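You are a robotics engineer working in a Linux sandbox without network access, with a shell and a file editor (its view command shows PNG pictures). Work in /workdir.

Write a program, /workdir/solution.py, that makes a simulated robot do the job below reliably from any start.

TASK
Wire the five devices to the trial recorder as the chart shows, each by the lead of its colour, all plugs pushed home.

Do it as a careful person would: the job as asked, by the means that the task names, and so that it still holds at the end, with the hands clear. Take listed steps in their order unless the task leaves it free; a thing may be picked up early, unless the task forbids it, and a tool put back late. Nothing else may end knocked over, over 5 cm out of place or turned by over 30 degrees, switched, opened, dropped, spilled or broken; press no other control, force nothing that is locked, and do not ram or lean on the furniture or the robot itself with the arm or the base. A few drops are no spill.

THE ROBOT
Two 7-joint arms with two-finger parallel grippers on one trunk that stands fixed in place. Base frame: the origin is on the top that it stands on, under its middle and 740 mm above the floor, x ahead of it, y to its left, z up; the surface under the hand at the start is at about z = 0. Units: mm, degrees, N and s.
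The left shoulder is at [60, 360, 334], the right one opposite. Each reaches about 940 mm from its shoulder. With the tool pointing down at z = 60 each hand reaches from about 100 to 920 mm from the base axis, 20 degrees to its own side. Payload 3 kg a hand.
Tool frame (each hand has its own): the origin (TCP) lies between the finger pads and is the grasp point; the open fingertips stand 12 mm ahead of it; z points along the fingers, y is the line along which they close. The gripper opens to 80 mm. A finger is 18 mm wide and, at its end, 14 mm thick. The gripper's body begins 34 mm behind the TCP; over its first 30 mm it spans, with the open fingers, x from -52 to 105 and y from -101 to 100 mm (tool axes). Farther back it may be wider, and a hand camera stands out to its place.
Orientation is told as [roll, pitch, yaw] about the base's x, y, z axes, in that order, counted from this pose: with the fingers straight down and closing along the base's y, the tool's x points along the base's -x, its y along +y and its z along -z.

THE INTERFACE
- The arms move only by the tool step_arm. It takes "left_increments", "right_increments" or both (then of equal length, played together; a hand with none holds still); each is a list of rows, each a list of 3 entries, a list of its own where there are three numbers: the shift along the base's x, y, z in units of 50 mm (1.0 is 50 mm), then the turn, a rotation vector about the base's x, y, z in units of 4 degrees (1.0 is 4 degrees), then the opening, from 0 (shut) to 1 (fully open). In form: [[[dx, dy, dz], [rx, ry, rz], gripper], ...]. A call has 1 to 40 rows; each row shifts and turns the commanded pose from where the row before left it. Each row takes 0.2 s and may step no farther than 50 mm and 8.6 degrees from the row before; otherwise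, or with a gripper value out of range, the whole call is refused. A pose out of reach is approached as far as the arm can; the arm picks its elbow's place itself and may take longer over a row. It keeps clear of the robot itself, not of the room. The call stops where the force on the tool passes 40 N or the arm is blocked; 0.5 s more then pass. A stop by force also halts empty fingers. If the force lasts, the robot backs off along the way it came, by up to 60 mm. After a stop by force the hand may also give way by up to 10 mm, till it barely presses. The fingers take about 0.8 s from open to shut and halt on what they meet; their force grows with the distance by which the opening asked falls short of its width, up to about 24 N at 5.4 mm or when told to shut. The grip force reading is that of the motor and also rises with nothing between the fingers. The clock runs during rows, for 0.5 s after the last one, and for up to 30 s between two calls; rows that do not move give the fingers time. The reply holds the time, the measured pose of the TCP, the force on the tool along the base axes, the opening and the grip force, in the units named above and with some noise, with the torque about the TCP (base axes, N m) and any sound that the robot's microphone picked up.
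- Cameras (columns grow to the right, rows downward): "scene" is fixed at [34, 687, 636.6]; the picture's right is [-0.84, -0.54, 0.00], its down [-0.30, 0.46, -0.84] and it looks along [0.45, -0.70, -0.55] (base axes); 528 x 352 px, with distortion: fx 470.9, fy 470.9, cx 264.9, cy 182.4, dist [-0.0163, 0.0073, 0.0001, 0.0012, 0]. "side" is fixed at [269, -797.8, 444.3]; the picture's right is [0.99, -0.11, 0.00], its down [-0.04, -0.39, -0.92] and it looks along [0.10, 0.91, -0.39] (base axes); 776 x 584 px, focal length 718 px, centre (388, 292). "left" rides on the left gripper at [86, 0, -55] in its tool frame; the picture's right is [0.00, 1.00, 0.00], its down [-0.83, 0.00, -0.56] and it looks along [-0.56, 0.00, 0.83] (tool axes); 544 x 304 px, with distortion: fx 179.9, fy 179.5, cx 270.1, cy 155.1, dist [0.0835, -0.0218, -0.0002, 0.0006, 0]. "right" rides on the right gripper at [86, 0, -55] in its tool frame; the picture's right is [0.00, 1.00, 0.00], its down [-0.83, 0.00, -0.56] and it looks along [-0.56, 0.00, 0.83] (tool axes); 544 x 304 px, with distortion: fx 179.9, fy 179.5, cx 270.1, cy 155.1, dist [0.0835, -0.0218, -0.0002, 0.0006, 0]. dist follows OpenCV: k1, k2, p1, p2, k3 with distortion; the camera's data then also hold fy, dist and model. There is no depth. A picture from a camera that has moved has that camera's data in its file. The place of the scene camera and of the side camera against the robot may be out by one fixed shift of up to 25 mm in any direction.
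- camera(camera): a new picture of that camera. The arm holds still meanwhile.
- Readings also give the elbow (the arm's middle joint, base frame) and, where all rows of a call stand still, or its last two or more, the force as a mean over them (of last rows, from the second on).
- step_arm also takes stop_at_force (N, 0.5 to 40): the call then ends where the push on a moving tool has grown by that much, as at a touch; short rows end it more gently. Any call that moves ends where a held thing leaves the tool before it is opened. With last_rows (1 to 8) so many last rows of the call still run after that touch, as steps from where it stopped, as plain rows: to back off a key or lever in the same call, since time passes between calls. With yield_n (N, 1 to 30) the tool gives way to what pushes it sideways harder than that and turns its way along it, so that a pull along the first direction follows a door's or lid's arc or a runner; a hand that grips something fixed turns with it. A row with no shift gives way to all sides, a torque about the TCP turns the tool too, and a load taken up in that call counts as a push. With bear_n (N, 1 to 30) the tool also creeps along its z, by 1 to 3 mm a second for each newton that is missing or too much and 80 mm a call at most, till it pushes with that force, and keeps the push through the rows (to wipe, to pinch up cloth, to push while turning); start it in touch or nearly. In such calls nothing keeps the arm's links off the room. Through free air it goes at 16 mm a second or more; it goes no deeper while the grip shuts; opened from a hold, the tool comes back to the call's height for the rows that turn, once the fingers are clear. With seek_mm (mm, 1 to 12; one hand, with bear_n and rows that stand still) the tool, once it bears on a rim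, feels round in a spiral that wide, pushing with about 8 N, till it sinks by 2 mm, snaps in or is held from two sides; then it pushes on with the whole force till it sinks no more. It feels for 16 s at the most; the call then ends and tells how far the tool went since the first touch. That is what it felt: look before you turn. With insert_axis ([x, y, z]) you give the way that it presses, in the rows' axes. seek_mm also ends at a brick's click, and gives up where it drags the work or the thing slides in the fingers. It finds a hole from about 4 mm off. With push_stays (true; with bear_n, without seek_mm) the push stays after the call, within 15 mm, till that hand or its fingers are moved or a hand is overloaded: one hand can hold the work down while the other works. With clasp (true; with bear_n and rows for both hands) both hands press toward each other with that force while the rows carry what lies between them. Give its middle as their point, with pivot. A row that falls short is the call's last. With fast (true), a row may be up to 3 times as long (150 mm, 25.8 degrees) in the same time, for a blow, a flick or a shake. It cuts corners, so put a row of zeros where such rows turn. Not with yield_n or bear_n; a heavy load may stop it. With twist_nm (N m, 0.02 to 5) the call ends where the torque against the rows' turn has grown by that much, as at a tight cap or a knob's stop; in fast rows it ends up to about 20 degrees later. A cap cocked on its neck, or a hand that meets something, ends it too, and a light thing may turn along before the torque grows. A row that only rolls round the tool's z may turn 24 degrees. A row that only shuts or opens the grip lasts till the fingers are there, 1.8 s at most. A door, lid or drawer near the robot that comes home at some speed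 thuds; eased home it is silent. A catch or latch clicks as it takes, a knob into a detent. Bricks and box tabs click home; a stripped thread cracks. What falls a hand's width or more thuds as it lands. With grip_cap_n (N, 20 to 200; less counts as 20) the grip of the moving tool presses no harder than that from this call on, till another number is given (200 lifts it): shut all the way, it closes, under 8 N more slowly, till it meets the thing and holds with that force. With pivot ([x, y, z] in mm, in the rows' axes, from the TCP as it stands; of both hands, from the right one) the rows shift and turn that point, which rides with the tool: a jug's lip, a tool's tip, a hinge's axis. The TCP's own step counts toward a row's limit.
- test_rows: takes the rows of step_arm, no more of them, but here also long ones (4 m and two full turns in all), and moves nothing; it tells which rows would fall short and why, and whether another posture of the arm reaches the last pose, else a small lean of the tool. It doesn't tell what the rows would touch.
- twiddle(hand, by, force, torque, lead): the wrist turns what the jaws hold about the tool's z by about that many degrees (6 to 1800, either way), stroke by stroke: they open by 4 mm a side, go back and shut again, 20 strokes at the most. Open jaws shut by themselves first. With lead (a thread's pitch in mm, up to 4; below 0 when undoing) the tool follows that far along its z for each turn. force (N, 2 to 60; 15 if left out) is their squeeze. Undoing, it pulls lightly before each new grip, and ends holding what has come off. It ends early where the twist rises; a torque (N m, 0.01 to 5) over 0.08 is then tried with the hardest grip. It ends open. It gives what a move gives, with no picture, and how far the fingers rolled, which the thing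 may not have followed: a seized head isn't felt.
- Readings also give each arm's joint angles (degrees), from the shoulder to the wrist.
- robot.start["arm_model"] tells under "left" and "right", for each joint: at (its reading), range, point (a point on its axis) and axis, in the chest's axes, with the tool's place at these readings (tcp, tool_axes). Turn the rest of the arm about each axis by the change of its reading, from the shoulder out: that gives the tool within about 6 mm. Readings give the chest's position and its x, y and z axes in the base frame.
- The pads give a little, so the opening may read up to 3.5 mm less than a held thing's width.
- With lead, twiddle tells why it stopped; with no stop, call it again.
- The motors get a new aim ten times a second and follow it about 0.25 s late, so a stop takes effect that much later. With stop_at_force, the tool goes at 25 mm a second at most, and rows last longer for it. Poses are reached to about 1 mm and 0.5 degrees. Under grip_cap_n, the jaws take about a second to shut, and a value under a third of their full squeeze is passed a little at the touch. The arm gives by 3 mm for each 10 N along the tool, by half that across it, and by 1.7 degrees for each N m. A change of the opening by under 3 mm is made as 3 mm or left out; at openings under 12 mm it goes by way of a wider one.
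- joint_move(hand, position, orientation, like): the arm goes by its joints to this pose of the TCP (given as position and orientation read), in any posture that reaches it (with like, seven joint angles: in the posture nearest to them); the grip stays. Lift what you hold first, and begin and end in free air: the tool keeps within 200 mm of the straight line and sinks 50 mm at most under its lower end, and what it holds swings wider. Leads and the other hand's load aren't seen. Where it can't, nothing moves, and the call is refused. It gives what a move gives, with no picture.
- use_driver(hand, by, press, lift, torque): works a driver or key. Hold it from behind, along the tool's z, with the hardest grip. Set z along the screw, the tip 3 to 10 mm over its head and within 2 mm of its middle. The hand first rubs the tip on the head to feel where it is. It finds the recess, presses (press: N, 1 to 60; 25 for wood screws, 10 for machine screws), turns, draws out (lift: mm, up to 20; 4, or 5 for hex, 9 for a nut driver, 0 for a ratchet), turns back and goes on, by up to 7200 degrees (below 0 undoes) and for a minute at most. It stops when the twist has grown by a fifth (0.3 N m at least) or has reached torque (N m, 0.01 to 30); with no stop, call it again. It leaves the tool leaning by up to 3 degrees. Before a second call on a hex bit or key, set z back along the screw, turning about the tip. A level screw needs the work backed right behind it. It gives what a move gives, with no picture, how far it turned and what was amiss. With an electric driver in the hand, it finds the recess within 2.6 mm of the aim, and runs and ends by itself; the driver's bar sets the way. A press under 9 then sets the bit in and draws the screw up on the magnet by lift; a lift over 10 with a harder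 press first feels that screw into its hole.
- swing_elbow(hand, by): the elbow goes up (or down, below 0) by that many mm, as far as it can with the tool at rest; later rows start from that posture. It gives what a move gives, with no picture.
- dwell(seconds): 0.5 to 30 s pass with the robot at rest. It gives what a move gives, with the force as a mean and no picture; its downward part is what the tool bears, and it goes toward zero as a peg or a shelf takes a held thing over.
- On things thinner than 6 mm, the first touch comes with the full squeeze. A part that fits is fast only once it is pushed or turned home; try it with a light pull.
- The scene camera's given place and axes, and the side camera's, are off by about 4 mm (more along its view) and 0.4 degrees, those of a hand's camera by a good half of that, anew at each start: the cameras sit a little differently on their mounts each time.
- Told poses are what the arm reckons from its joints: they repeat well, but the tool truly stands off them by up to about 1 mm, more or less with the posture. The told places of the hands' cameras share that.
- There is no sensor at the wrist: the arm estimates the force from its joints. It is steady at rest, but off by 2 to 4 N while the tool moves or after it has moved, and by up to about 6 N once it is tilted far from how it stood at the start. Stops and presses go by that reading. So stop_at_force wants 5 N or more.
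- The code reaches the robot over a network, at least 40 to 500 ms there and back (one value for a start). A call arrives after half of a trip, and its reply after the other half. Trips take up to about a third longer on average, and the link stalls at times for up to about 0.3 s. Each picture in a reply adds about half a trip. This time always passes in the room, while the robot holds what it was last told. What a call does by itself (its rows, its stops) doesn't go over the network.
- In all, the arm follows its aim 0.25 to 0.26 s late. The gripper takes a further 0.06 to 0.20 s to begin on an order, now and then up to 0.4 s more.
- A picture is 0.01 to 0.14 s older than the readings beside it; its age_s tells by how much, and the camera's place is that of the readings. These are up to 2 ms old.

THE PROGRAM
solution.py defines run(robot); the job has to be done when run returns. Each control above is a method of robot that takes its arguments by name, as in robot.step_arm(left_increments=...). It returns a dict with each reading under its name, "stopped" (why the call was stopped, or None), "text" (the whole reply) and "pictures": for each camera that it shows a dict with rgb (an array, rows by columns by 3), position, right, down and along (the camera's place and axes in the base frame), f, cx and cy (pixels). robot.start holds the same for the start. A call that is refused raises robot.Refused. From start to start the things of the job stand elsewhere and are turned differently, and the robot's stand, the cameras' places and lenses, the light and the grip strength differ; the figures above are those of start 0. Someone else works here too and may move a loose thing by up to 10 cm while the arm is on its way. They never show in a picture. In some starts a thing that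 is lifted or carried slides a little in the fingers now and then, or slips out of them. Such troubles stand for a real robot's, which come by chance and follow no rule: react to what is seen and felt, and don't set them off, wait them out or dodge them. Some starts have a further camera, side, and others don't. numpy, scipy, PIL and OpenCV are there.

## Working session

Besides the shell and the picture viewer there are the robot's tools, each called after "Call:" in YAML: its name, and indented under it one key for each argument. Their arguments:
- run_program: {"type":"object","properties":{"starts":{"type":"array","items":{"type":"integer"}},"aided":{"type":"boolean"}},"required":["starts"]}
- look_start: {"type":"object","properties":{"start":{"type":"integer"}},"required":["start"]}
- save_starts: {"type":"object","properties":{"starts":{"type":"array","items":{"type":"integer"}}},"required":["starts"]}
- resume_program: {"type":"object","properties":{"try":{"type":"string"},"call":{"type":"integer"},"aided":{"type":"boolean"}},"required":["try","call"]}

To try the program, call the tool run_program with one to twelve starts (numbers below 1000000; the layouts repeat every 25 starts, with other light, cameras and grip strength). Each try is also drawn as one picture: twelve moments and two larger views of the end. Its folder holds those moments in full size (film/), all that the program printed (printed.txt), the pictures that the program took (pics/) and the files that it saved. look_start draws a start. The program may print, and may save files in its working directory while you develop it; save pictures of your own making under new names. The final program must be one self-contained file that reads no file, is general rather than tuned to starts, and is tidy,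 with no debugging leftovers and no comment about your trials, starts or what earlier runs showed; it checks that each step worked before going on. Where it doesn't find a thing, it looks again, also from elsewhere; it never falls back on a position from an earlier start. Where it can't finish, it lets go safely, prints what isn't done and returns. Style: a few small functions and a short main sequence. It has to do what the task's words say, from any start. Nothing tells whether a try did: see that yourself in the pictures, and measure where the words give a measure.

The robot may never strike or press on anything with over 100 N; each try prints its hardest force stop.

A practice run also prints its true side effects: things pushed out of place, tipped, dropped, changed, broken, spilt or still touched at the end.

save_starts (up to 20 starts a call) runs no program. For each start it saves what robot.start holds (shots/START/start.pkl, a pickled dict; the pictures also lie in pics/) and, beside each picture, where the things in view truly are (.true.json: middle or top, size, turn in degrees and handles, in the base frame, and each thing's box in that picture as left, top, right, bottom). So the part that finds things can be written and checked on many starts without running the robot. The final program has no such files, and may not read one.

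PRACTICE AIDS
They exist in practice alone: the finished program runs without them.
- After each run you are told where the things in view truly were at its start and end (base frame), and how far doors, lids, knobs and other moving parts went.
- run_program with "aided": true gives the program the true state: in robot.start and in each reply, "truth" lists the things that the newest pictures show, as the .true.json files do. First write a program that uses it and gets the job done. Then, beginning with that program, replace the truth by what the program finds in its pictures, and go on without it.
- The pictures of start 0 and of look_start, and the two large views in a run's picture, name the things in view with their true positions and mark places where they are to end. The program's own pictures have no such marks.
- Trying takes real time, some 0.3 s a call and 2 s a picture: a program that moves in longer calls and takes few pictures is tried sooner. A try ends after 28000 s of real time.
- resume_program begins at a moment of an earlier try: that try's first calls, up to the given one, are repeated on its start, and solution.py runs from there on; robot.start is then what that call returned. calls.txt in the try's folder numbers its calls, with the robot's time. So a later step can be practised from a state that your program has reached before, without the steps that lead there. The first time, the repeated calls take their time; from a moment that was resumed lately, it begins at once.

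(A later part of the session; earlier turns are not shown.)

```bash
cd /workdir; cat p3.py; cat dev.py
```

```text
# ---------------------------------------------------------------- handling one plug

def hover(bench, grasp):
    """Brings the hand over the grasp, with the plug in sight of its camera."""
    hand, ahead = grasp.hand, heading(grasp.pose.yaw)
    at = grasp.pose.at + max(0, (grasp.plug.at - grasp.pose.at) @ ahead - 35) * ahead
    pose = lane(bench, Pose(at, attitude(grasp.pose.yaw, max(10, grasp.lean))))
    hand.opening = grasp.opening
    hand.go(aloft(bench, pose), pose)


def aim(bench, grasp):
    """Corrects the grasp from a close look; None if the plug isn't there any more."""
    hand, plug = grasp.hand, grasp.plug
    for _ in range(3):
        hover(bench, grasp)
        if grasp.hold > 110:
            return grasp
        view = hand.look()
        seen = fit_plug(view, bench.visible(view), plug.colour, grasp.plug.at)
        if seen.fit < 0.7 or np.linalg.norm(seen.at - plug.at) > 12:
            return grasp if grasp.width == CORD else None
        bench.loose = bench.others(plug) + [seen]
        bench.map_cords(bench.views + [view])
        hovered, grasp = grasp, best_grasp(bench, list(grasps(bench, seen, [hand])), grasp.socket)
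        if grasp is None or abs(wrap(seen.yaw - hovered.plug.yaw)) < 20:
            return grasp
    return None


def tip_over(grasp, side):
    """Rolls a plug that stands on its narrow side between the fingers flat, with one fingertip on its top."""
    hand, kind = grasp.hand, KIND[grasp.plug.colour]
    hand.set_opening(kind.height + 12)
    start, across = hand.pose, side * heading(grasp.pose.yaw + 90)
    above = start.moved((kind.width + 4) * UP)
    arc = [start.moved(((kind.width - 1) * np.array([np.sin(a), np.cos(a)]) - [6, 2]) @ [across, UP])
           for a in np.radians([-15, 5, 25, 45, 60])]
    hand.go(above, above.moved(-11 * across), step=10)
    hand.go(*arc, arc[-1].moved(15 * across + 15 * UP), step=4, stop_at_force=25)


def take(bench, grasp):
    """Takes the plug and lifts it, or only drags it clear by its cord.  Gives the grasp as it came
    out, or None with the hand empty."""
    hand, pose, kind = grasp.hand, grasp.pose, KIND[grasp.plug.colour]
    hand.opening = grasp.opening
    hand.go(lane(bench, pose), pose.moved(20 * UP), step=25)
    hand.go(pose, step=8, stop_at_force=14)
    if np.linalg.norm(hand.at - pose.at) < 4:
        hand.set_opening(0)
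        width, held = hand.read("grip_width"), grasp._replace(pose=Pose(hand.at, pose.axes))
        out = held.pose.moved(5 * UP + grasp.back)
        holds = max(1.2, grasp.width - 2.8) < width < (5.6 if grasp.width == CORD else kind.width - 0.5 * kind.round)
        if holds and grasp.hold > SHORT_HOLD:
            hand.go(out, step=20, stop_at_force=7)
        elif holds:
            if hand.go(out, lane(bench, out, 90 if grasp.direct else 45), step=20, **GENTLY):
                return held
            if hand.read("grip_width") > 1:
                hand.go(Pose(np.r_[(hand.at + pose.at)[:2] / 2, pose.at[2] + 3], pose.axes), step=10, **GENTLY)
        elif grasp.width != CORD and abs(width - kind.height + 0.7) < 1.2 and not kind.round:
            tip_over(grasp, (-1) ** sum(old.plug.colour == grasp.plug.colour for old in bench.tried))
    let_go(bench, hand, grasp.opening)
    return None


def let_go(bench, hand, opening):
    """Opens the fingers and rises.  If a cord hangs on them, gives it slack and sweeps along the row to shed it."""
    hand.set_opening(opening)
    low = hand.pose.moved([-10, 0, 22])
    for sweep in (0, 130, -260, 0):
        if hand.go(low, aloft(bench, low), step=25, stop_at_force=8):
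            return
        hand.opening = 60.0
        slack = 50 * heading(bearing(hand.read("ft_force") + [3, 0, 0])) + [0, sweep, 0]
        low = lane(bench, Pose(hand.at + slack, attitude(0, 15)), 55)


def lay(bench, grasp, spot):
    """Lays the plug down on this spot, turned toward the row as far as the wrist allows."""
    hand, flip = grasp.hand, 180 * (grasp.skew == 180)
    bench.laid.append((grasp.plug.colour, spot))
    yaw = -80 * np.sign(grasp.plug.yaw) if flip else 0
    between = spot - (grasp.hold - BODY / 2) * heading(yaw + flip) + min(grasp.width / 2, grasp.plug.at[2]) * UP
    pose = pinch(between, yaw, grasp.lean)
    if not hand.go(lane(bench, pose, max(hand.at[2], 45)), step=20, **GENTLY):
        pose = lane(bench, Pose(0.8 * hand.at + 0.2 * grasp.pose.at, hand.pose.axes), pose.at[2])
    hand.go(pose.moved(2 * UP), step=10, **GENTLY)
    let_go(bench, hand, grasp.width + 10)


def push(hand, limit, most=28):
    """Pushes toward the row in small steps, giving way sideways; True once the plug snaps."""
    while "snap" not in hand.reply.get("heard", ""):
        force = hand.read("ft_force")
        if force[0] < -most or hand.at[0] > limit or not hand.shift([2.5, *(0.2 * force[1:])]):
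            return "snap" in hand.reply.get("heard", "")
    return True


def ease_off(hand):
    """Takes the load off the arm, which has given way to it."""
    hand.shift([0.3 * min(hand.read("ft_force")[0], 0), 0, 0])


def plug_in(bench, grasp):
    """Carries the plug to its socket, feels it in and pushes; False if it is still in the hand."""
    hand, socket, kind = grasp.hand, grasp.socket, KIND[grasp.plug.colour]
    seated = seated_pose(bench, grasp, socket)
    ready = seated.moved([-kind.tip - 6, 0, 0])
    if not hand.go(lane(bench, ready, 90), lane(bench, ready, ready.at[2]), step=20, **GENTLY):
        return False
    hand.go(ready, step=20)
    for reach in (5, 8):
        hand.go(ready)
        if hand.read("grip_width") < kind.width - 4 or np.linalg.norm(hand.at - ready.at) > 4:
            break
        hand.play([STILL] * 2, bear_n=14, seek_mm=reach, insert_axis=[1, 0, 0])
        engaged = hand.at[0] > seated.at[0] - kind.tip / 2 - 2 and np.linalg.norm((hand.at - seated.at)[1:]) < 4.5
        snapped = push(hand, seated.at[0] + 7, 28 if engaged else 20)
        ease_off(hand)
        if snapped:
            bench.home[socket] = None
        if engaged or snapped:
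            let_go(bench, hand, kind.width + 12)
            return True
        hand.shift([ready.at[0] - hand.at[0], 0, 0])
    hand.go(ready.moved([-4, 0, 0]), lane(bench, ready), step=15)
    return False


def press_home(bench, hands, socket):
    """Pushes a plug that sits in its socket from behind, the fingers on either side of its sleeve."""
    kind, stop = KIND[CHART[socket.label]], Pose(bench.mouth(socket) + [-44, 0, 6], attitude(0, 22))
    hand, behind = min(hands, key=lambda h: h.strain(stop)), stop.moved([-kind.tip / 2 - 6, 0, 0])
    make_way(hands, hand)
    hand.opening = 24.0
    hand.go(aloft(bench, behind), lane(bench, behind), step=25)
    looked = bench.home.pop(socket, None)
    if hand.go(behind, step=10, **GENTLY):
        hand.set_opening(10)
        hand.go(stop, step=5, stop_at_force=6)
        if push(hand, stop.at[0] + 4, 14 if kind.round else 28) or hand.at[0] > stop.at[0] - 2:
            bench.home[socket] = looked
        ease_off(hand)
    let_go(bench, hand, 24)


def handle(bench, hands, grasp):
    """Plugs the chosen plug in, or else lays it where it can be taken better."""
    make_way(hands, grasp.hand)
    aimed = aim(bench, grasp)
    bench.tried.append(aimed or grasp)
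    held = aimed and take(bench, aimed)
    if held and held.direct and plug_in(bench, held):
        bench.tried = [old for old in bench.tried if old.plug.colour != held.plug.colour]
    elif held:
        lay(bench, held, free_spot(bench, hands, held))


# ---------------------------------------------------------------- the main sequence

def make_way(hands, busy):
    for hand in hands:
        if hand is not busy:
            hand.rise(410, 440, 300)


def look_for_row(hands):
    """Calibrates the cameras on pictures taken along the row, and finds the row in them."""
    shots = {hand: [] for hand in hands}
    for x, z in ((430, 125), (400, 140), (370, 125)):
        for hand in hands:
            make_way(hands, hand)
            hand.rise(x - 30, 330)
            shots[hand].append(hand.shoot())
            for y in (330, 190, 50):
                hand.rise(x, y, z, 5)
                shots[hand].append(hand.shoot())
            hand.camera = CAMERA_AT + camera_offset([shot[0] for shot in shots[hand]])
        row = find_row([hand.place(*shot) for hand in hands for shot in shots[hand][-3:]])
        if row is not None:
            return row
    return None


def look_over(bench, hands, outlook):
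    """A view from each hand that gets to this outlook."""
    for hand in sorted(hands, key=lambda h: h.at[2]):
        hand.opening = 80.0
        if not hand.rise(*outlook):
            let_go(bench, hand, 80)
            hand.rise(*OUTLOOKS[0])
    return [hand.look() for hand in hands if hand.at[2] > outlook[2] - 20]


def survey(bench, hands):
    """Finds all ten plugs, from further places if need be, and checks that the seated ones are still
    home.  False if the table could not be seen."""
    views, seated = look_over(bench, hands, OUTLOOKS[0]), len(bench.home)
    if len(views) < len(hands):
        return False
    bench.check_sockets(views)
    if any("pop" in hand.heard for hand in hands) and len(bench.home) == seated:
        bench.home.clear()
    for hand in hands:
        hand.heard = ""
    bench.find_loose(views)
    for outlook in OUTLOOKS[1:]:
        if len(bench.filled) + len(bench.loose) < len(SOCKETS):
            bench.find_loose(bench.views + look_over(bench, hands, outlook))
    return True


def wire(bench, hands):
    """Works until every plug is home or nothing more can be done."""
    for _ in range(50):
        if not survey(bench, hands):
            continue
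        unsure = [socket for socket in bench.filled if socket not in bench.home]
        if unsure:
            for socket in unsure:
                press_home(bench, hands, socket)
        elif bench.loose and (grasp := choose(bench, hands)):
            handle(bench, hands, grasp)
        else:
            return
    survey(bench, hands)


def run(robot):
    hands = [Hand(robot, "left"), Hand(robot, "right")]
    row = look_for_row(hands)
    if row is None:
        print("Not done: the sockets were not found, so nothing is wired.")
        return
    bench = Bench(row)
    wire(bench, hands)
    for socket in bench.filled:     # a tug on a cord can ease a plug out a little, so all are pressed once more
        press_home(bench, hands, socket)
    wire(bench, hands)
    for socket in SOCKETS:
        if socket not in bench.home:
            print(f"Not done: the {CHART[socket.label]} plug is not home in the {socket.unit}'s {socket.label} socket.")


# ---- development hooks
import pickle as _pk, time as _time
_LOG = open("dev.txt", "w"); _EV = []; _N = [0]
def _say(*a): print(*a, file=_LOG, flush=True)
def _f(v): return "(" + ",".join("%.1f" % x for x in v) + ")"
_B = []
def _crowd(g): return crowding(_B[0].clutter(g.plug), g.pose, g.opening)
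def _g(g):
    if g is None: return "None"
    return "%s %s %s yaw%.0f fit%.2f skew%d lean%d hold%d op%.0f c%d cost%.0f -> %s" % (g.hand.side, g.plug.colour, _f(g.plug.at[:2]), g.plug.yaw, g.plug.fit, g.skew, g.lean, g.hold, g.opening, _crowd(g), g.cost, ("" if g.direct else "~") + (g.socket.unit[:3] + g.socket.label if g.socket else "aside"))
def _wrap(name, after):
    f = globals()[name]
    def w(*a, **k):
        r = f(*a, **k); after(r, *a); return r
    globals()[name] = w
_play = Hand.play
def _p(self, steps, **o):
    ok = _play(self, steps, **o); r = self.reply; _N[0] += 1
    if not ok or "heard" in r or len(steps) == 3 and steps[0][0].any():
        _say("   .t%.0f" % r["t"], _f(self.at), "F", _f(self.read("ft_force")), "w", self.read("grip_width"), r.get("heard", ""), (r["stopped"] or "")[:70])
    return ok
Hand.play = _p
_shoot = Hand.shoot
def _s(self):
    r = _shoot(self); _EV.append(("shot", self.side, (r[0], *r[1]), self.camera)); return r
Hand.shoot = _s
def _sv(r, b, *a):
    if not r: return _say(" * NOSURVEY", *[_f(h.at) for h in a[0]])
    _B[:] = [b]
    _say("SURVEY pic%d t%.0f" % (len(_EV) - len(b.views), a[0][0].reply["t"]), "home", len(b.home), "filled", len(b.filled), " ".join("%s(%.0f,%.0f,%.0f)" % (p.colour[:3], *p.at[:2], p.yaw) for p in b.loose))
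    _say("  out", *sorted(o for o in _OUT if "None" not in o)); _OUT.clear()
    if len(b.views) > 2: _say(" * views%d found%d" % (len(b.views), len(b.loose) + len(b.filled)))
    _ST.append((len(_EV) - len(b.views), b.row, [SOCKETS.index(s) for s in b.filled], [SOCKETS.index(s) for s in b.home]))
_ST = []
_wrap("survey", _sv)
_wrap("look_for_row", lambda r, h: _say("ROW", r, [_f(CAMERA_AXES @ (x.camera - CAMERA_AT)) for x in h]))
_wrap("aim", lambda r, b, g: (_say(" plan", _g(g)), _say(" aim pic%d" % (len(_EV) - 1), _g(r)), r and r.back.any() and _say(" * back%d" % np.linalg.norm(r.back))))
_wrap("take", lambda r, b, g: _say(" take", r and r.direct, g.hand.read("grip_width")))
_wrap("plug_in", lambda r, b, g: _say(" plug_in", r, "seated at", _f(seated_pose(b, g, g.socket).at), "HOME" if g.socket in b.home else "NOT HOME"))
_wrap("lay", lambda r, b, g, s: _say(" LAY", _f(s)))
_wrap("press_home", lambda r, b, h, s: _say(" PRESS", s.unit, s.label, s in b.home))
_wrap("tip_over", lambda r, g, s: _say(" * TIP%d" % s))
_IH = []
_un = Hand.unfold
def _u(self, p):
    z, j = self.at[2], self.read("joint angles"); _un(self, p); k = self.read("joint angles")
    _say("   unfold", z, j.round(), k.round(), self.at.round())
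    if z < 270 or np.linalg.norm(self.at - p.at) > 5 or abs(k[[2, 4]]).max() > 55: _say(" * UNFOLD%d" % z)
Hand.unfold = _u
_st = Bench.standing_out
def _sto(self, v, s):
    r = _st(self, v, s); _OUT.append("%s%s:%s" % (s.unit[0], s.label[:3], r)); return r
Bench.standing_out = _sto
_OUT = []
_so = Hand.set_opening
def _o(self, o):
    _so(self, o)
    if o == 0: _say("   grip", _f(self.at), "w", self.read("grip_width"), "F", _f(self.read("ft_force")))
Hand.set_opening = _o
_rise = Hand.rise
def _r(self, *a):
    ok = _rise(self, *a); ok or _say(" * NORISE" + _f(self.at)); return ok
Hand.rise = _r
_run = run
def run(robot):
    t = _time.time()
    try: _run(robot)
    finally:
        _pk.dump((_EV, _ST, _IH), open("dev.pkl", "wb")); print("cycles", len(_ST), "calls", _N[0], "real %.0f" % (_time.time() - t))
```

```bash
cd /workdir; ls runs | tail -40; ls runs/028_start61 runs/028_start61/film; cat sm.py; cat ed.py
```

```text
020_start12
020_start13
020_start14
020_start15
020_start16
020_start17
020_start18
020_start2
020_start4
020_start6
021_start4
022_start4
023_start4
024_start4
025_start26
025_start28
025_start30
025_start32
025_start33
025_start34
025_start35
025_start44
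025_start45
025_start46
025_start47
025_start48
026_start33
027_start33
028_start49
028_start50
028_start52
028_start54
028_start56
028_start61
028_start62
028_start63
028_start64
028_start65
028_start66
028_start68
runs/028_start61:
calls.txt
dev.pkl
dev.txt
film
film.png
pics
printed.txt
solution.py

runs/028_start61/film:
00_0s.png
01_45s.png
02_80s.png
03_134s.png
04_200s.png
05_293s.png
06_375s.png
07_516s.png
08_707s.png
09_930s.png
10_1034s.png
11_1149s.png
import sys,re,glob
def summary(d,skip_ok=True):
    out=[];cur=None
    for l in open(d+'/dev.txt'):
        l=l.rstrip()
        if l.startswith('ROW'): continue
        if l.startswith('SURVEY'):
            m=l.split(); cur=['p%s h%s/%s'%(m[1][3:],m[4],m[6])]; out.append(cur); continue
        if cur is None: continue
        if l.startswith(' plan'): plan=l.split()
        elif l.startswith(' aim'):
            m=l.split()
            if m[2]=='None': cur.append('AIMFAIL '+' '.join([plan[1][0],plan[2][:3],re.sub(r'\.\d','',plan[3]),plan[4],plan[8]]))
            else: cur.append(' '.join([m[2][0],m[3][:3],re.sub(r'\.\d','',m[4]),m[5].replace('yaw','y'),m[7].replace('skew','s'),m[8].replace('lean','l'),m[9].replace('hold','h'),m[11],m[-1]]))
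        elif l.startswith('   grip'): cur.append('w'+l.split()[3])
        elif l.startswith(' take'):
            if l.split()[1]=='None': cur.append('NOTAKE')
        elif l.startswith(' plug_in'): cur.append('ok' if l.endswith(') HOME') else 'NOSNAP' if 'True' in l else 'NOTIN')
        elif l.startswith(' LAY'): cur.append('lay'+re.sub(r'\.\d|,0.0','',l.split()[1]))
        elif l.startswith(' PRESS'): cur.append('P'+l.split()[1][0]+l.split()[2][:3]+('' if 'True' in l else 'FALSE'))
        elif l.startswith(' *'): cur.append(l.strip()[2:])
        elif l.startswith('   .t'):
            if 'pop' in l: cur.append('POP')
            if 'snap' in l and 'plan' not in cur[-1] and len(cur)<40 and (len(cur)==1 or cur[-1][0] in 'P!') and not any(c[0]=='w' for c in cur): cur.append('SNAP')
            if 'thud' in l: cur.append('THUD')
            if 'stopped' in l and 'sank' not in l and not (9<=float(l.split(' w ')[1].split()[0])<=11): cur.append('!'+l.split('): ')[-1][4:9].replace(' ','_')+re.sub(r'\.\d','',l.split()[1]))
    return out
if __name__=='__main__':
  for a in sys.argv[1:]:
    for d in sorted(glob.glob('runs/'+a),key=lambda d:int(re.findall(r'\d+',d)[-1])):
        print('==',d); n=0; line=''
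        for c in summary(d):
            w=c[1].split() if len(c)>1 else []
            plain=len(w)==9 and all(re.match(r'w\d|ok$|lay',x) for x in c[2:]) and len(c)==4 and int(w[6][1:])<30
            if plain: line+=' '+(w[-1] if c[-1]=='ok' else '%s:%s%s>%s%s'%(c[0].split()[0],w[1],w[2],c[-1][3:],'' if 'aside' in w[-1] else '~'))+('*' if int(w[-2][1:])>150 else ''); continue
            if line: print('  ok:'+line); line=''
            print(' '.join(c))
        if line: print('  ok:'+line)
def sub(f,a,b):
    s=open(f).read(); assert s.count(a)==1,(f,a,s.count(a)); open(f,'w').write(s.replace(a,b))
def between(f,a,b,new):
    s=open(f).read(); i=s.index(a); j=s.index(b,i) if b else len(s); open(f,'w').write(s[:i]+new+s[j:])
```

View /workdir/start0/pics/000_side.png

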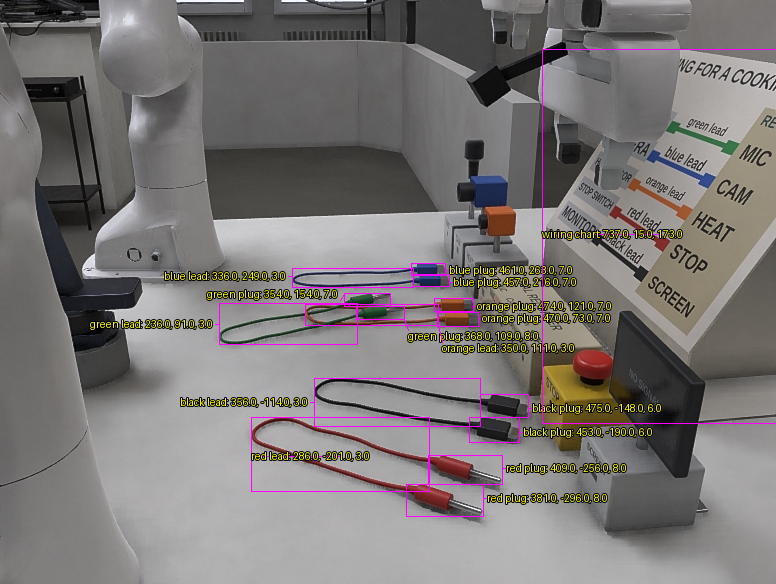

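View /workdir/runs/028_start64/film.png

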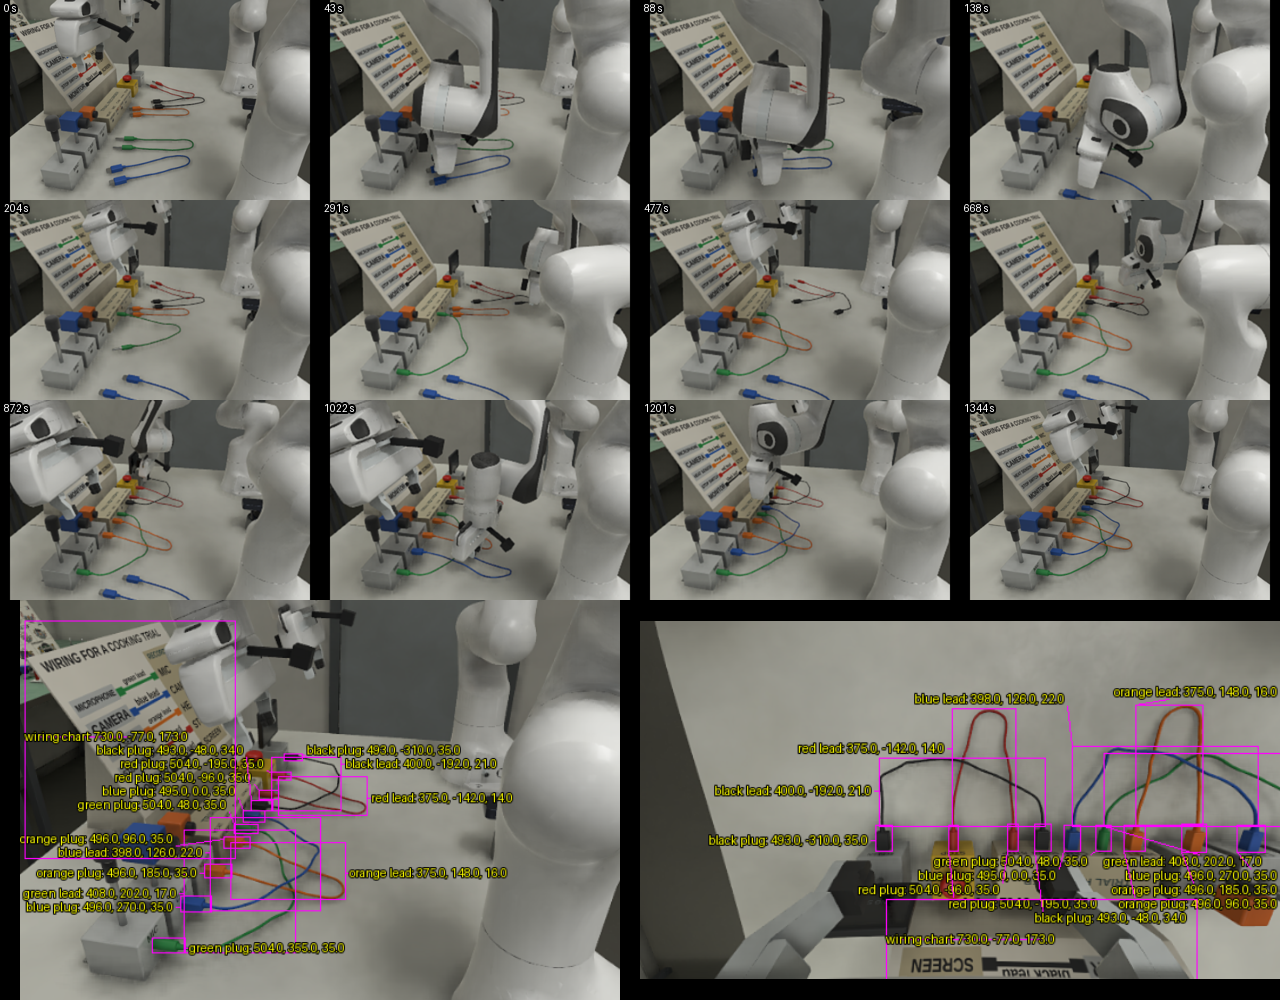

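```bash
cd /workdir; cat runs/028_start64/printed.txt; grep -n -B12 -A25 NORISE runs/028_start64/dev.txt | cut -c1-200 | head -90; echo; grep -n -B14 -A14 NORISE runs/028_start68/dev.txt | cut -c1-200 | head -70
```

```text
cycles 25 calls 508 real 1577
155-   .t678 (209.2,-43.8,17.6) F (2.9,0.2,1.7) w 2.9  stopped in row 6 (left hand): the force on the tool changed by as much
156-   .t682 (201.4,-44.4,38.1) F (7.2,-0.3,1.3) w 17.3  stopped in row 3 (left hand): the force on the tool changed by as much
157- take None 60.2
158-SURVEY pic49 t691 home 7 filled 7 blu(369,325,-1) blu(411,385,-1) bla(338,-64,45)
159-  out dHEA:-1.0 dMIC:-0.5 dSTO:-1.5 rHEA:-2.5 rMIC:-1.5 rSCR:1.5 rSTO:0.5
160-   .t702 (410.0,440.3,300.2) F (-0.7,0.1,0.6) w 80.0  
161-   unfold 300.1 [ 51. -35. -56. 140. -26.  85.  13.] [-12. -19.   1. 141.  -3.  77. -10.] [410. 440. 300.]
162- plan right black (338.5,-63.9) yaw45 fit0.83 skew28 lean22 hold16 op43 c620 cost2695 -> devSCREEN
163- aim pic51 right black (338.7,-62.8) yaw37 fit0.97 skew0 lean6 hold104 op17 c0 cost1124 -> ~devSCREEN
164- * back86
165-   grip (257.4,-88.5,13.5) w 2.9 F (0.2,-0.8,-1.0)
166- take None 16.8
167: * NORISE(193.7,-77.2,157.7)
168: * NORISE(240.3,-84.2,184.6)
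169- * NOSURVEY (409.6,189.8,279.4) (240.3,-84.2,184.6)
170: * NORISE(285.8,-87.6,198.4)
171: * NORISE(317.5,-91.4,214.9)
172-   .t745 (410.7,190.1,279.4) F (0.2,1.4,1.1) w 80.0  
173- * NOSURVEY (410.7,190.1,279.4) (317.5,-91.4,214.9)
174: * NORISE(353.5,-92.2,232.5)
175: * NORISE(404.0,-93.6,248.3)
176-   .t755 (409.7,189.9,280.2) F (-0.2,1.5,1.3) w 80.0  
177- * NOSURVEY (409.7,189.9,280.2) (404.0,-93.6,248.3)
178: * NORISE(401.2,-95.7,251.5)
179: * NORISE(404.3,-99.1,263.8)
180-   .t765 (409.8,189.8,280.2) F (-0.2,1.5,1.5) w 80.0  
181-SURVEY pic55 t765 home 5 filled 7 blu(370,326,-1) blu(412,385,-1) bla(273,-101,-37)
182-  out dHEA:-1.5 dMIC:-1.0 dSTO:0.5 rHEA:-2.5 rMIC:1.5 rSCR:2.5 rSTO:1.5
183-   .t778 (410.3,-440.3,299.7) F (2.4,0.1,-0.7) w 80.0  
184-   unfold 281.4 [ -19.   -6.   62.  129.  164.  -33. -123.] [  3. -19. -13. 141.  -8.  78.  -6.] [ 410. -440.  300.]
185-   .t789 (465.3,47.0,40.8) F (-7.8,2.0,0.8) w 9.9  
186-   .t790 (465.5,47.4,40.9) F (-12.7,1.0,1.2) w 9.9  
187-   .t791 (465.7,47.0,40.8) F (-21.4,2.2,2.4) w 10.1  
188-   .t792 (465.4,47.3,41.1) F (-6.1,0.1,1.2) w 10.1  
189- PRESS recorder MIC True
190-   .t813 (463.8,-194.9,40.2) F (-1.3,0.7,-1.3) w 9.8  stopped in row 7 (right hand): the force on the tool changed by as muc
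191-   .t814 (464.1,-194.7,40.1) F (-6.4,-0.1,-0.4) w 9.8  
192-   .t815 (464.5,-194.8,40.1) F (-16.0,0.4,0.2) w 9.8  
193-   .t817 (464.0,-194.8,40.2) F (-2.1,-0.2,-1.0) w 9.8  
194- PRESS device STOP True
195-SURVEY pic57 t827 home 7 filled 7 blu(370,326,-1) blu(412,386,-1) bla(272,-101,-37)
196-  out dHEA:-1.5 dMIC:-1.5 dSTO:-2.0 rHEA:-2.5 rMIC:-1.0 rSCR:2.0 rSTO:1.0
197- plan right black (272.2,-100.9) yaw-37 fit0.92 skew0 lean10 hold16 op34 c0 cost1703 -> devSCREEN
198- aim pic59 right black (271.2,-102.2) yaw-35 fit0.97 skew0 lean10 hold16 op34 c0 cost3 -> devSCREEN
199- * back11
200-   grip (269.6,-101.2,14.8) w 20.0 F (-0.4,-0.2,-0.2)
201- take True 20.0
202-   .t864 (477.8,-310.5,44.1) F (-0.2,-0.2,-1.1) w 20.0  
203-   .t869 (491.3,-310.1,43.8) F (-2.3,-1.4,-2.8) w 20.0 snap stopped in row 2 (right hand): it sank and bears again, or is held fro
204-   .t870 (491.2,-310.1,43.8) F (1.6,-0.6,-3.4) w 20.0  

147- plan left green (299.2,217.7) yaw71 fit0.88 skew0 lean10 hold21 op28 c0 cost2427 -> devMIC
148- aim pic48 left green (300.2,219.9) yaw71 fit0.94 skew0 lean16 hold16 op28 c0 cost86 -> devMIC
149-   grip (299.0,217.7,15.5) w 13.6 F (-0.6,-0.5,1.0)
150- take True 13.6
151-   .t668 (455.4,354.9,43.1) F (-1.5,0.1,1.5) w 13.6  
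152-   .t669 (456.2,354.9,43.1) F (-2.4,0.3,1.2) w 13.6  
153-   .t674 (481.1,355.2,42.6) F (-4.2,0.4,0.7) w 13.6  stopped in row 2 (left hand): it sank and bears again, or is held from
154-   .t675 (481.1,355.2,42.7) F (-10.6,0.3,1.9) w 13.6  
155-   .t676 (481.6,355.3,42.9) F (-16.9,-1.9,2.2) w 13.6  
156-   .t678 (486.6,355.1,43.1) F (-10.0,-1.1,-1.3) w 13.6  
157-   .t679 (489.0,354.9,43.1) F (-10.2,0.3,1.4) w 13.6  
158-   .t680 (491.0,355.1,43.0) F (-10.8,-1.5,1.0) w 13.6 snap 
159-   .t681 (491.0,355.0,43.0) F (-1.9,-0.5,-0.4) w 13.6  
160- plug_in True seated at (491.6,354.8,42.8) HOME
161: * NORISE(413.7,341.0,203.7)
162: * NORISE(407.8,341.1,232.6)
163- * NOSURVEY (407.8,341.1,232.6) (409.4,-189.5,279.9)
164: * NORISE(406.1,339.9,248.6)
165: * NORISE(407.7,339.8,264.8)
166-   .t707 (410.9,-190.2,280.1) F (0.3,-1.0,-0.3) w 79.7  
167-SURVEY pic50 t706 home 7 filled 8 red(388,-329,-33) red(464,-289,-13)
168-  out dCAM:0.5 dHEA:0.0 dMIC:-1.0 dSCR:0.5 rCAM:2.0 rHEA:-1.0 rMIC:-0.5 rSCR:1.0
169-   .t717 (410.0,440.0,301.0) F (-0.5,-0.3,-0.6) w 80.1  
170-   unfold 270.7 [ -53.  -32.   36.  156. -124.  -33.  118.] [  2. -19. -12. 141.  -7.  78.  -6.] [410. 440. 301.]
171-   .t727 (465.4,0.3,40.7) F (-8.2,-0.5,0.3) w 10.0  
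172-   .t728 (465.4,0.5,40.4) F (-14.7,-1.3,1.9) w 9.9  
173-   .t730 (465.5,0.7,40.4) F (-19.8,-2.2,1.2) w 9.7  
174-   .t731 (465.6,0.6,40.3) F (-25.9,-2.2,2.0) w 9.7  
175-   .t732 (465.7,0.7,40.3) F (-31.2,-2.9,1.5) w 9.5  
176-   .t733 (465.1,0.3,40.8) F (-10.1,1.8,-0.1) w 10.4  
177- PRESS recorder CAM True
178-SURVEY pic52 t745 home 8 filled 8 red(388,-329,-33) red(464,-289,-13)
179-  out dCAM:0.5 dHEA:-0.5 dMIC:0.0 dSCR:0.5 rCAM:-0.5 rHEA:-2.0 rMIC:-1.0 rSCR:1.5
```

```bash
cd /workdir; grep -n -A6 "aim pic39\|aim pic42" runs/028_start63/dev.txt | cut -c1-220; grep -n -A5 "aim pic34 \|aim pic62 " runs/028_start64/dev.txt | cut -c1-220;  grep -n -A5 "aim pic54 " runs/028_start68/dev.txt | cut -c1-220; head -1 runs/028_start63/dev.txt runs/028_start64/dev.txt runs/028_start68/dev.txt; head -30 runs/028_start63/calls.txt | cut -c1-200; cat fk.py | head -40
```

```text
131: aim pic39 left red (378.2,-331.2) yaw13 fit0.96 skew-12 lean16 hold16 op35 c0 cost107 -> recSTOP
132- take None 35.0
133-SURVEY pic40 t580 home 6 filled 6 red(376,-333,12) red(387,-380,12) bla(381,-170,5) bla(372,-118,21)
134-  out dCAM:-0.5 dHEA:-1.0 dMIC:-1.0 rCAM:1.0 rHEA:-1.0 rMIC:1.5
135- plan left red (376.0,-333.2) yaw12 fit0.92 skew-12 lean16 hold16 op35 c0 cost3594 -> recSTOP
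136: aim pic42 left red (378.0,-331.3) yaw13 fit0.96 skew-12 lean16 hold16 op35 c0 cost407 -> recSTOP
137- take None 35.0
138-SURVEY pic43 t600 home 6 filled 6 red(376,-333,12) red(387,-381,12) bla(381,-170,5) bla(373,-118,21)
139-  out dCAM:-1.0 dHEA:-1.5 dMIC:-1.5 rCAM:1.0 rHEA:-0.5 rMIC:1.5
140- plan right red (387.3,-380.6) yaw12 fit0.91 skew0 lean10 hold11 op28 c0 cost528 -> ~aside
141- aim pic45 right red (389.4,-377.7) yaw13 fit0.96 skew0 lean10 hold11 op28 c0 cost524 -> ~aside
142-   grip (393.2,-376.4,14.9) w 13.9 F (0.9,0.6,0.9)
95: aim pic34 right blue (368.2,325.3) yaw-2 fit0.94 skew0 lean10 hold16 op30 c0 cost33 -> recCAM
96- take None 29.6
97-SURVEY pic35 t442 home 4 filled 4 blu(369,326,-1) blu(411,386,-1) red(448,-283,-27) red(430,-323,-32) bla(398,-135,21) bla(217,-81,30)
98-  out dHEA:-1.5 dMIC:-1.0 rHEA:-2.0 rMIC:-1.0
99- plan right red (430.0,-323.5) yaw-32 fit0.87 skew0 lean6 hold64 op17 c24 cost573 -> ~aside
100- aim pic37 right red (429.5,-320.7) yaw-31 fit0.94 skew0 lean10 hold26 op28 c0 cost522 -> ~aside
--
211: aim pic62 right blue (368.2,325.3) yaw-2 fit0.94 skew0 lean10 hold16 op30 c0 cost333 -> recCAM
212- take None 30.2
213-SURVEY pic63 t904 home 8 filled 8 blu(369,326,-1) blu(411,386,-1)
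214-  out dHEA:-0.5 dMIC:-0.5 dSCR:-0.5 dSTO:-1.0 rHEA:-2.0 rMIC:-1.0 rSCR:3.0 rSTO:1.5
215- plan right blue (369.3,326.3) yaw-1 fit0.88 skew0 lean10 hold16 op30 c0 cost4329 -> recCAM
216- aim pic65 right blue (367.8,324.4) yaw-2 fit0.94 skew0 lean10 hold16 op30 c0 cost633 -> recCAM
181: aim pic54 left red (389.2,-328.5) yaw-33 fit0.96 skew0 lean16 hold21 op28 c0 cost63 -> devSTOP
182- take None 28.4
183-SURVEY pic55 t759 home 8 filled 8 red(388,-329,-33) red(464,-289,-13)
184-  out dCAM:0.5 dHEA:-1.0 dMIC:-0.5 dSCR:0.0 rCAM:-0.5 rHEA:-2.5 rMIC:-0.5 rSCR:2.0
185- plan left red (387.9,-329.0) yaw-33 fit0.91 skew0 lean16 hold21 op28 c0 cost4144 -> devSTOP
186- aim pic57 left red (389.4,-328.8) yaw-33 fit0.95 skew0 lean16 hold21 op28 c0 cost363 -> devSTOP
==> runs/028_start63/dev.txt <==
ROW [ 5.09609567e+02 -1.00937744e+02  1.42108547e-14] ['(-2.4,1.7,-2.7)', '(-1.4,1.1,-0.5)']

==> runs/028_start64/dev.txt <==
ROW [ 5.10063738e+02 -2.52851748e-01  1.42108547e-14] ['(-1.7,2.8,3.4)', '(1.9,1.9,-2.9)']

==> runs/028_start68/dev.txt <==
ROW [ 5.09918292e+02 -2.06432100e-01 -1.42108547e-14] ['(-1.6,1.5,1.1)', '(1.1,2.1,-2.2)']
1 1.9 s step_arm
2 4.4 s step_arm
3 4.7 s camera
4 6.7 s step_arm
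5 7.0 s camera
6 9.1 s step_arm
7 9.3 s camera
8 11.4 s step_arm
9 11.6 s camera
10 15.2 s step_arm
11 17.0 s step_arm
12 17.2 s camera
13 19.3 s step_arm
14 19.5 s camera
15 21.6 s step_arm
16 21.8 s camera
17 23.9 s step_arm
18 24.1 s camera
19 27.1 s step_arm
20 29.4 s step_arm
21 29.7 s camera
22 30.0 s camera
23 40.5 s step_arm
24 43.6 s step_arm
25 43.9 s camera
26 46.5 s step_arm
27 48.5 s step_arm
28 50.3 s step_arm
29 52.8 s step_arm
30 57.2 s step_arm
import pickle,numpy as np
from scipy.spatial.transform import Rotation as R
from scipy.optimize import least_squares
S=pickle.load(open('shots/4/start.pkl','rb'))
def fk(side,q):
    m=S['arm_model'][side]; at,ax=np.array(m['tcp']),np.array(m['tool_axes']).T
    for a,b,p,u in list(zip(q,m['at'],m['point'],m['axis']))[::-1]:
        r=R.from_rotvec(np.radians(a-b)*np.array(u)).as_matrix(); at=r@(at-p)+p; ax=r@ax
    return at+[0,0,334],ax
if __name__=='__main__':
    from prog import attitude
    q0=np.array([66.7, 21.6, -85.3, 150.2, -131.6, -32.0, 119.6]); print(fk('right',q0))
    def ik(at,ax,q):
        f=lambda x:np.r_[fk('right',x)[0]-at,200*R.from_matrix(fk('right',x)[1]@ax.T).as_rotvec(),0.3*x[2]]
        return least_squares(f,q).x
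    for z in (15,45,75,130,200,280):
        print(z,[ (x,lean,ik([x,-360,z],attitude(0,lean),[0,-10,0,130,0,60,0])[[3,5]].round().tolist()) for x,lean in ((370,6),(400,10),(400,22),(440,22),(370,-15))])
    q1=ik([410,-190,280],attitude(0,-20),[0,-10,0,130,0,60,0]); print(q1.round())
    for t in np.linspace(0,1,9): print(fk('right',q0+t*(q1-q0))[0].round(),end=' ')
```

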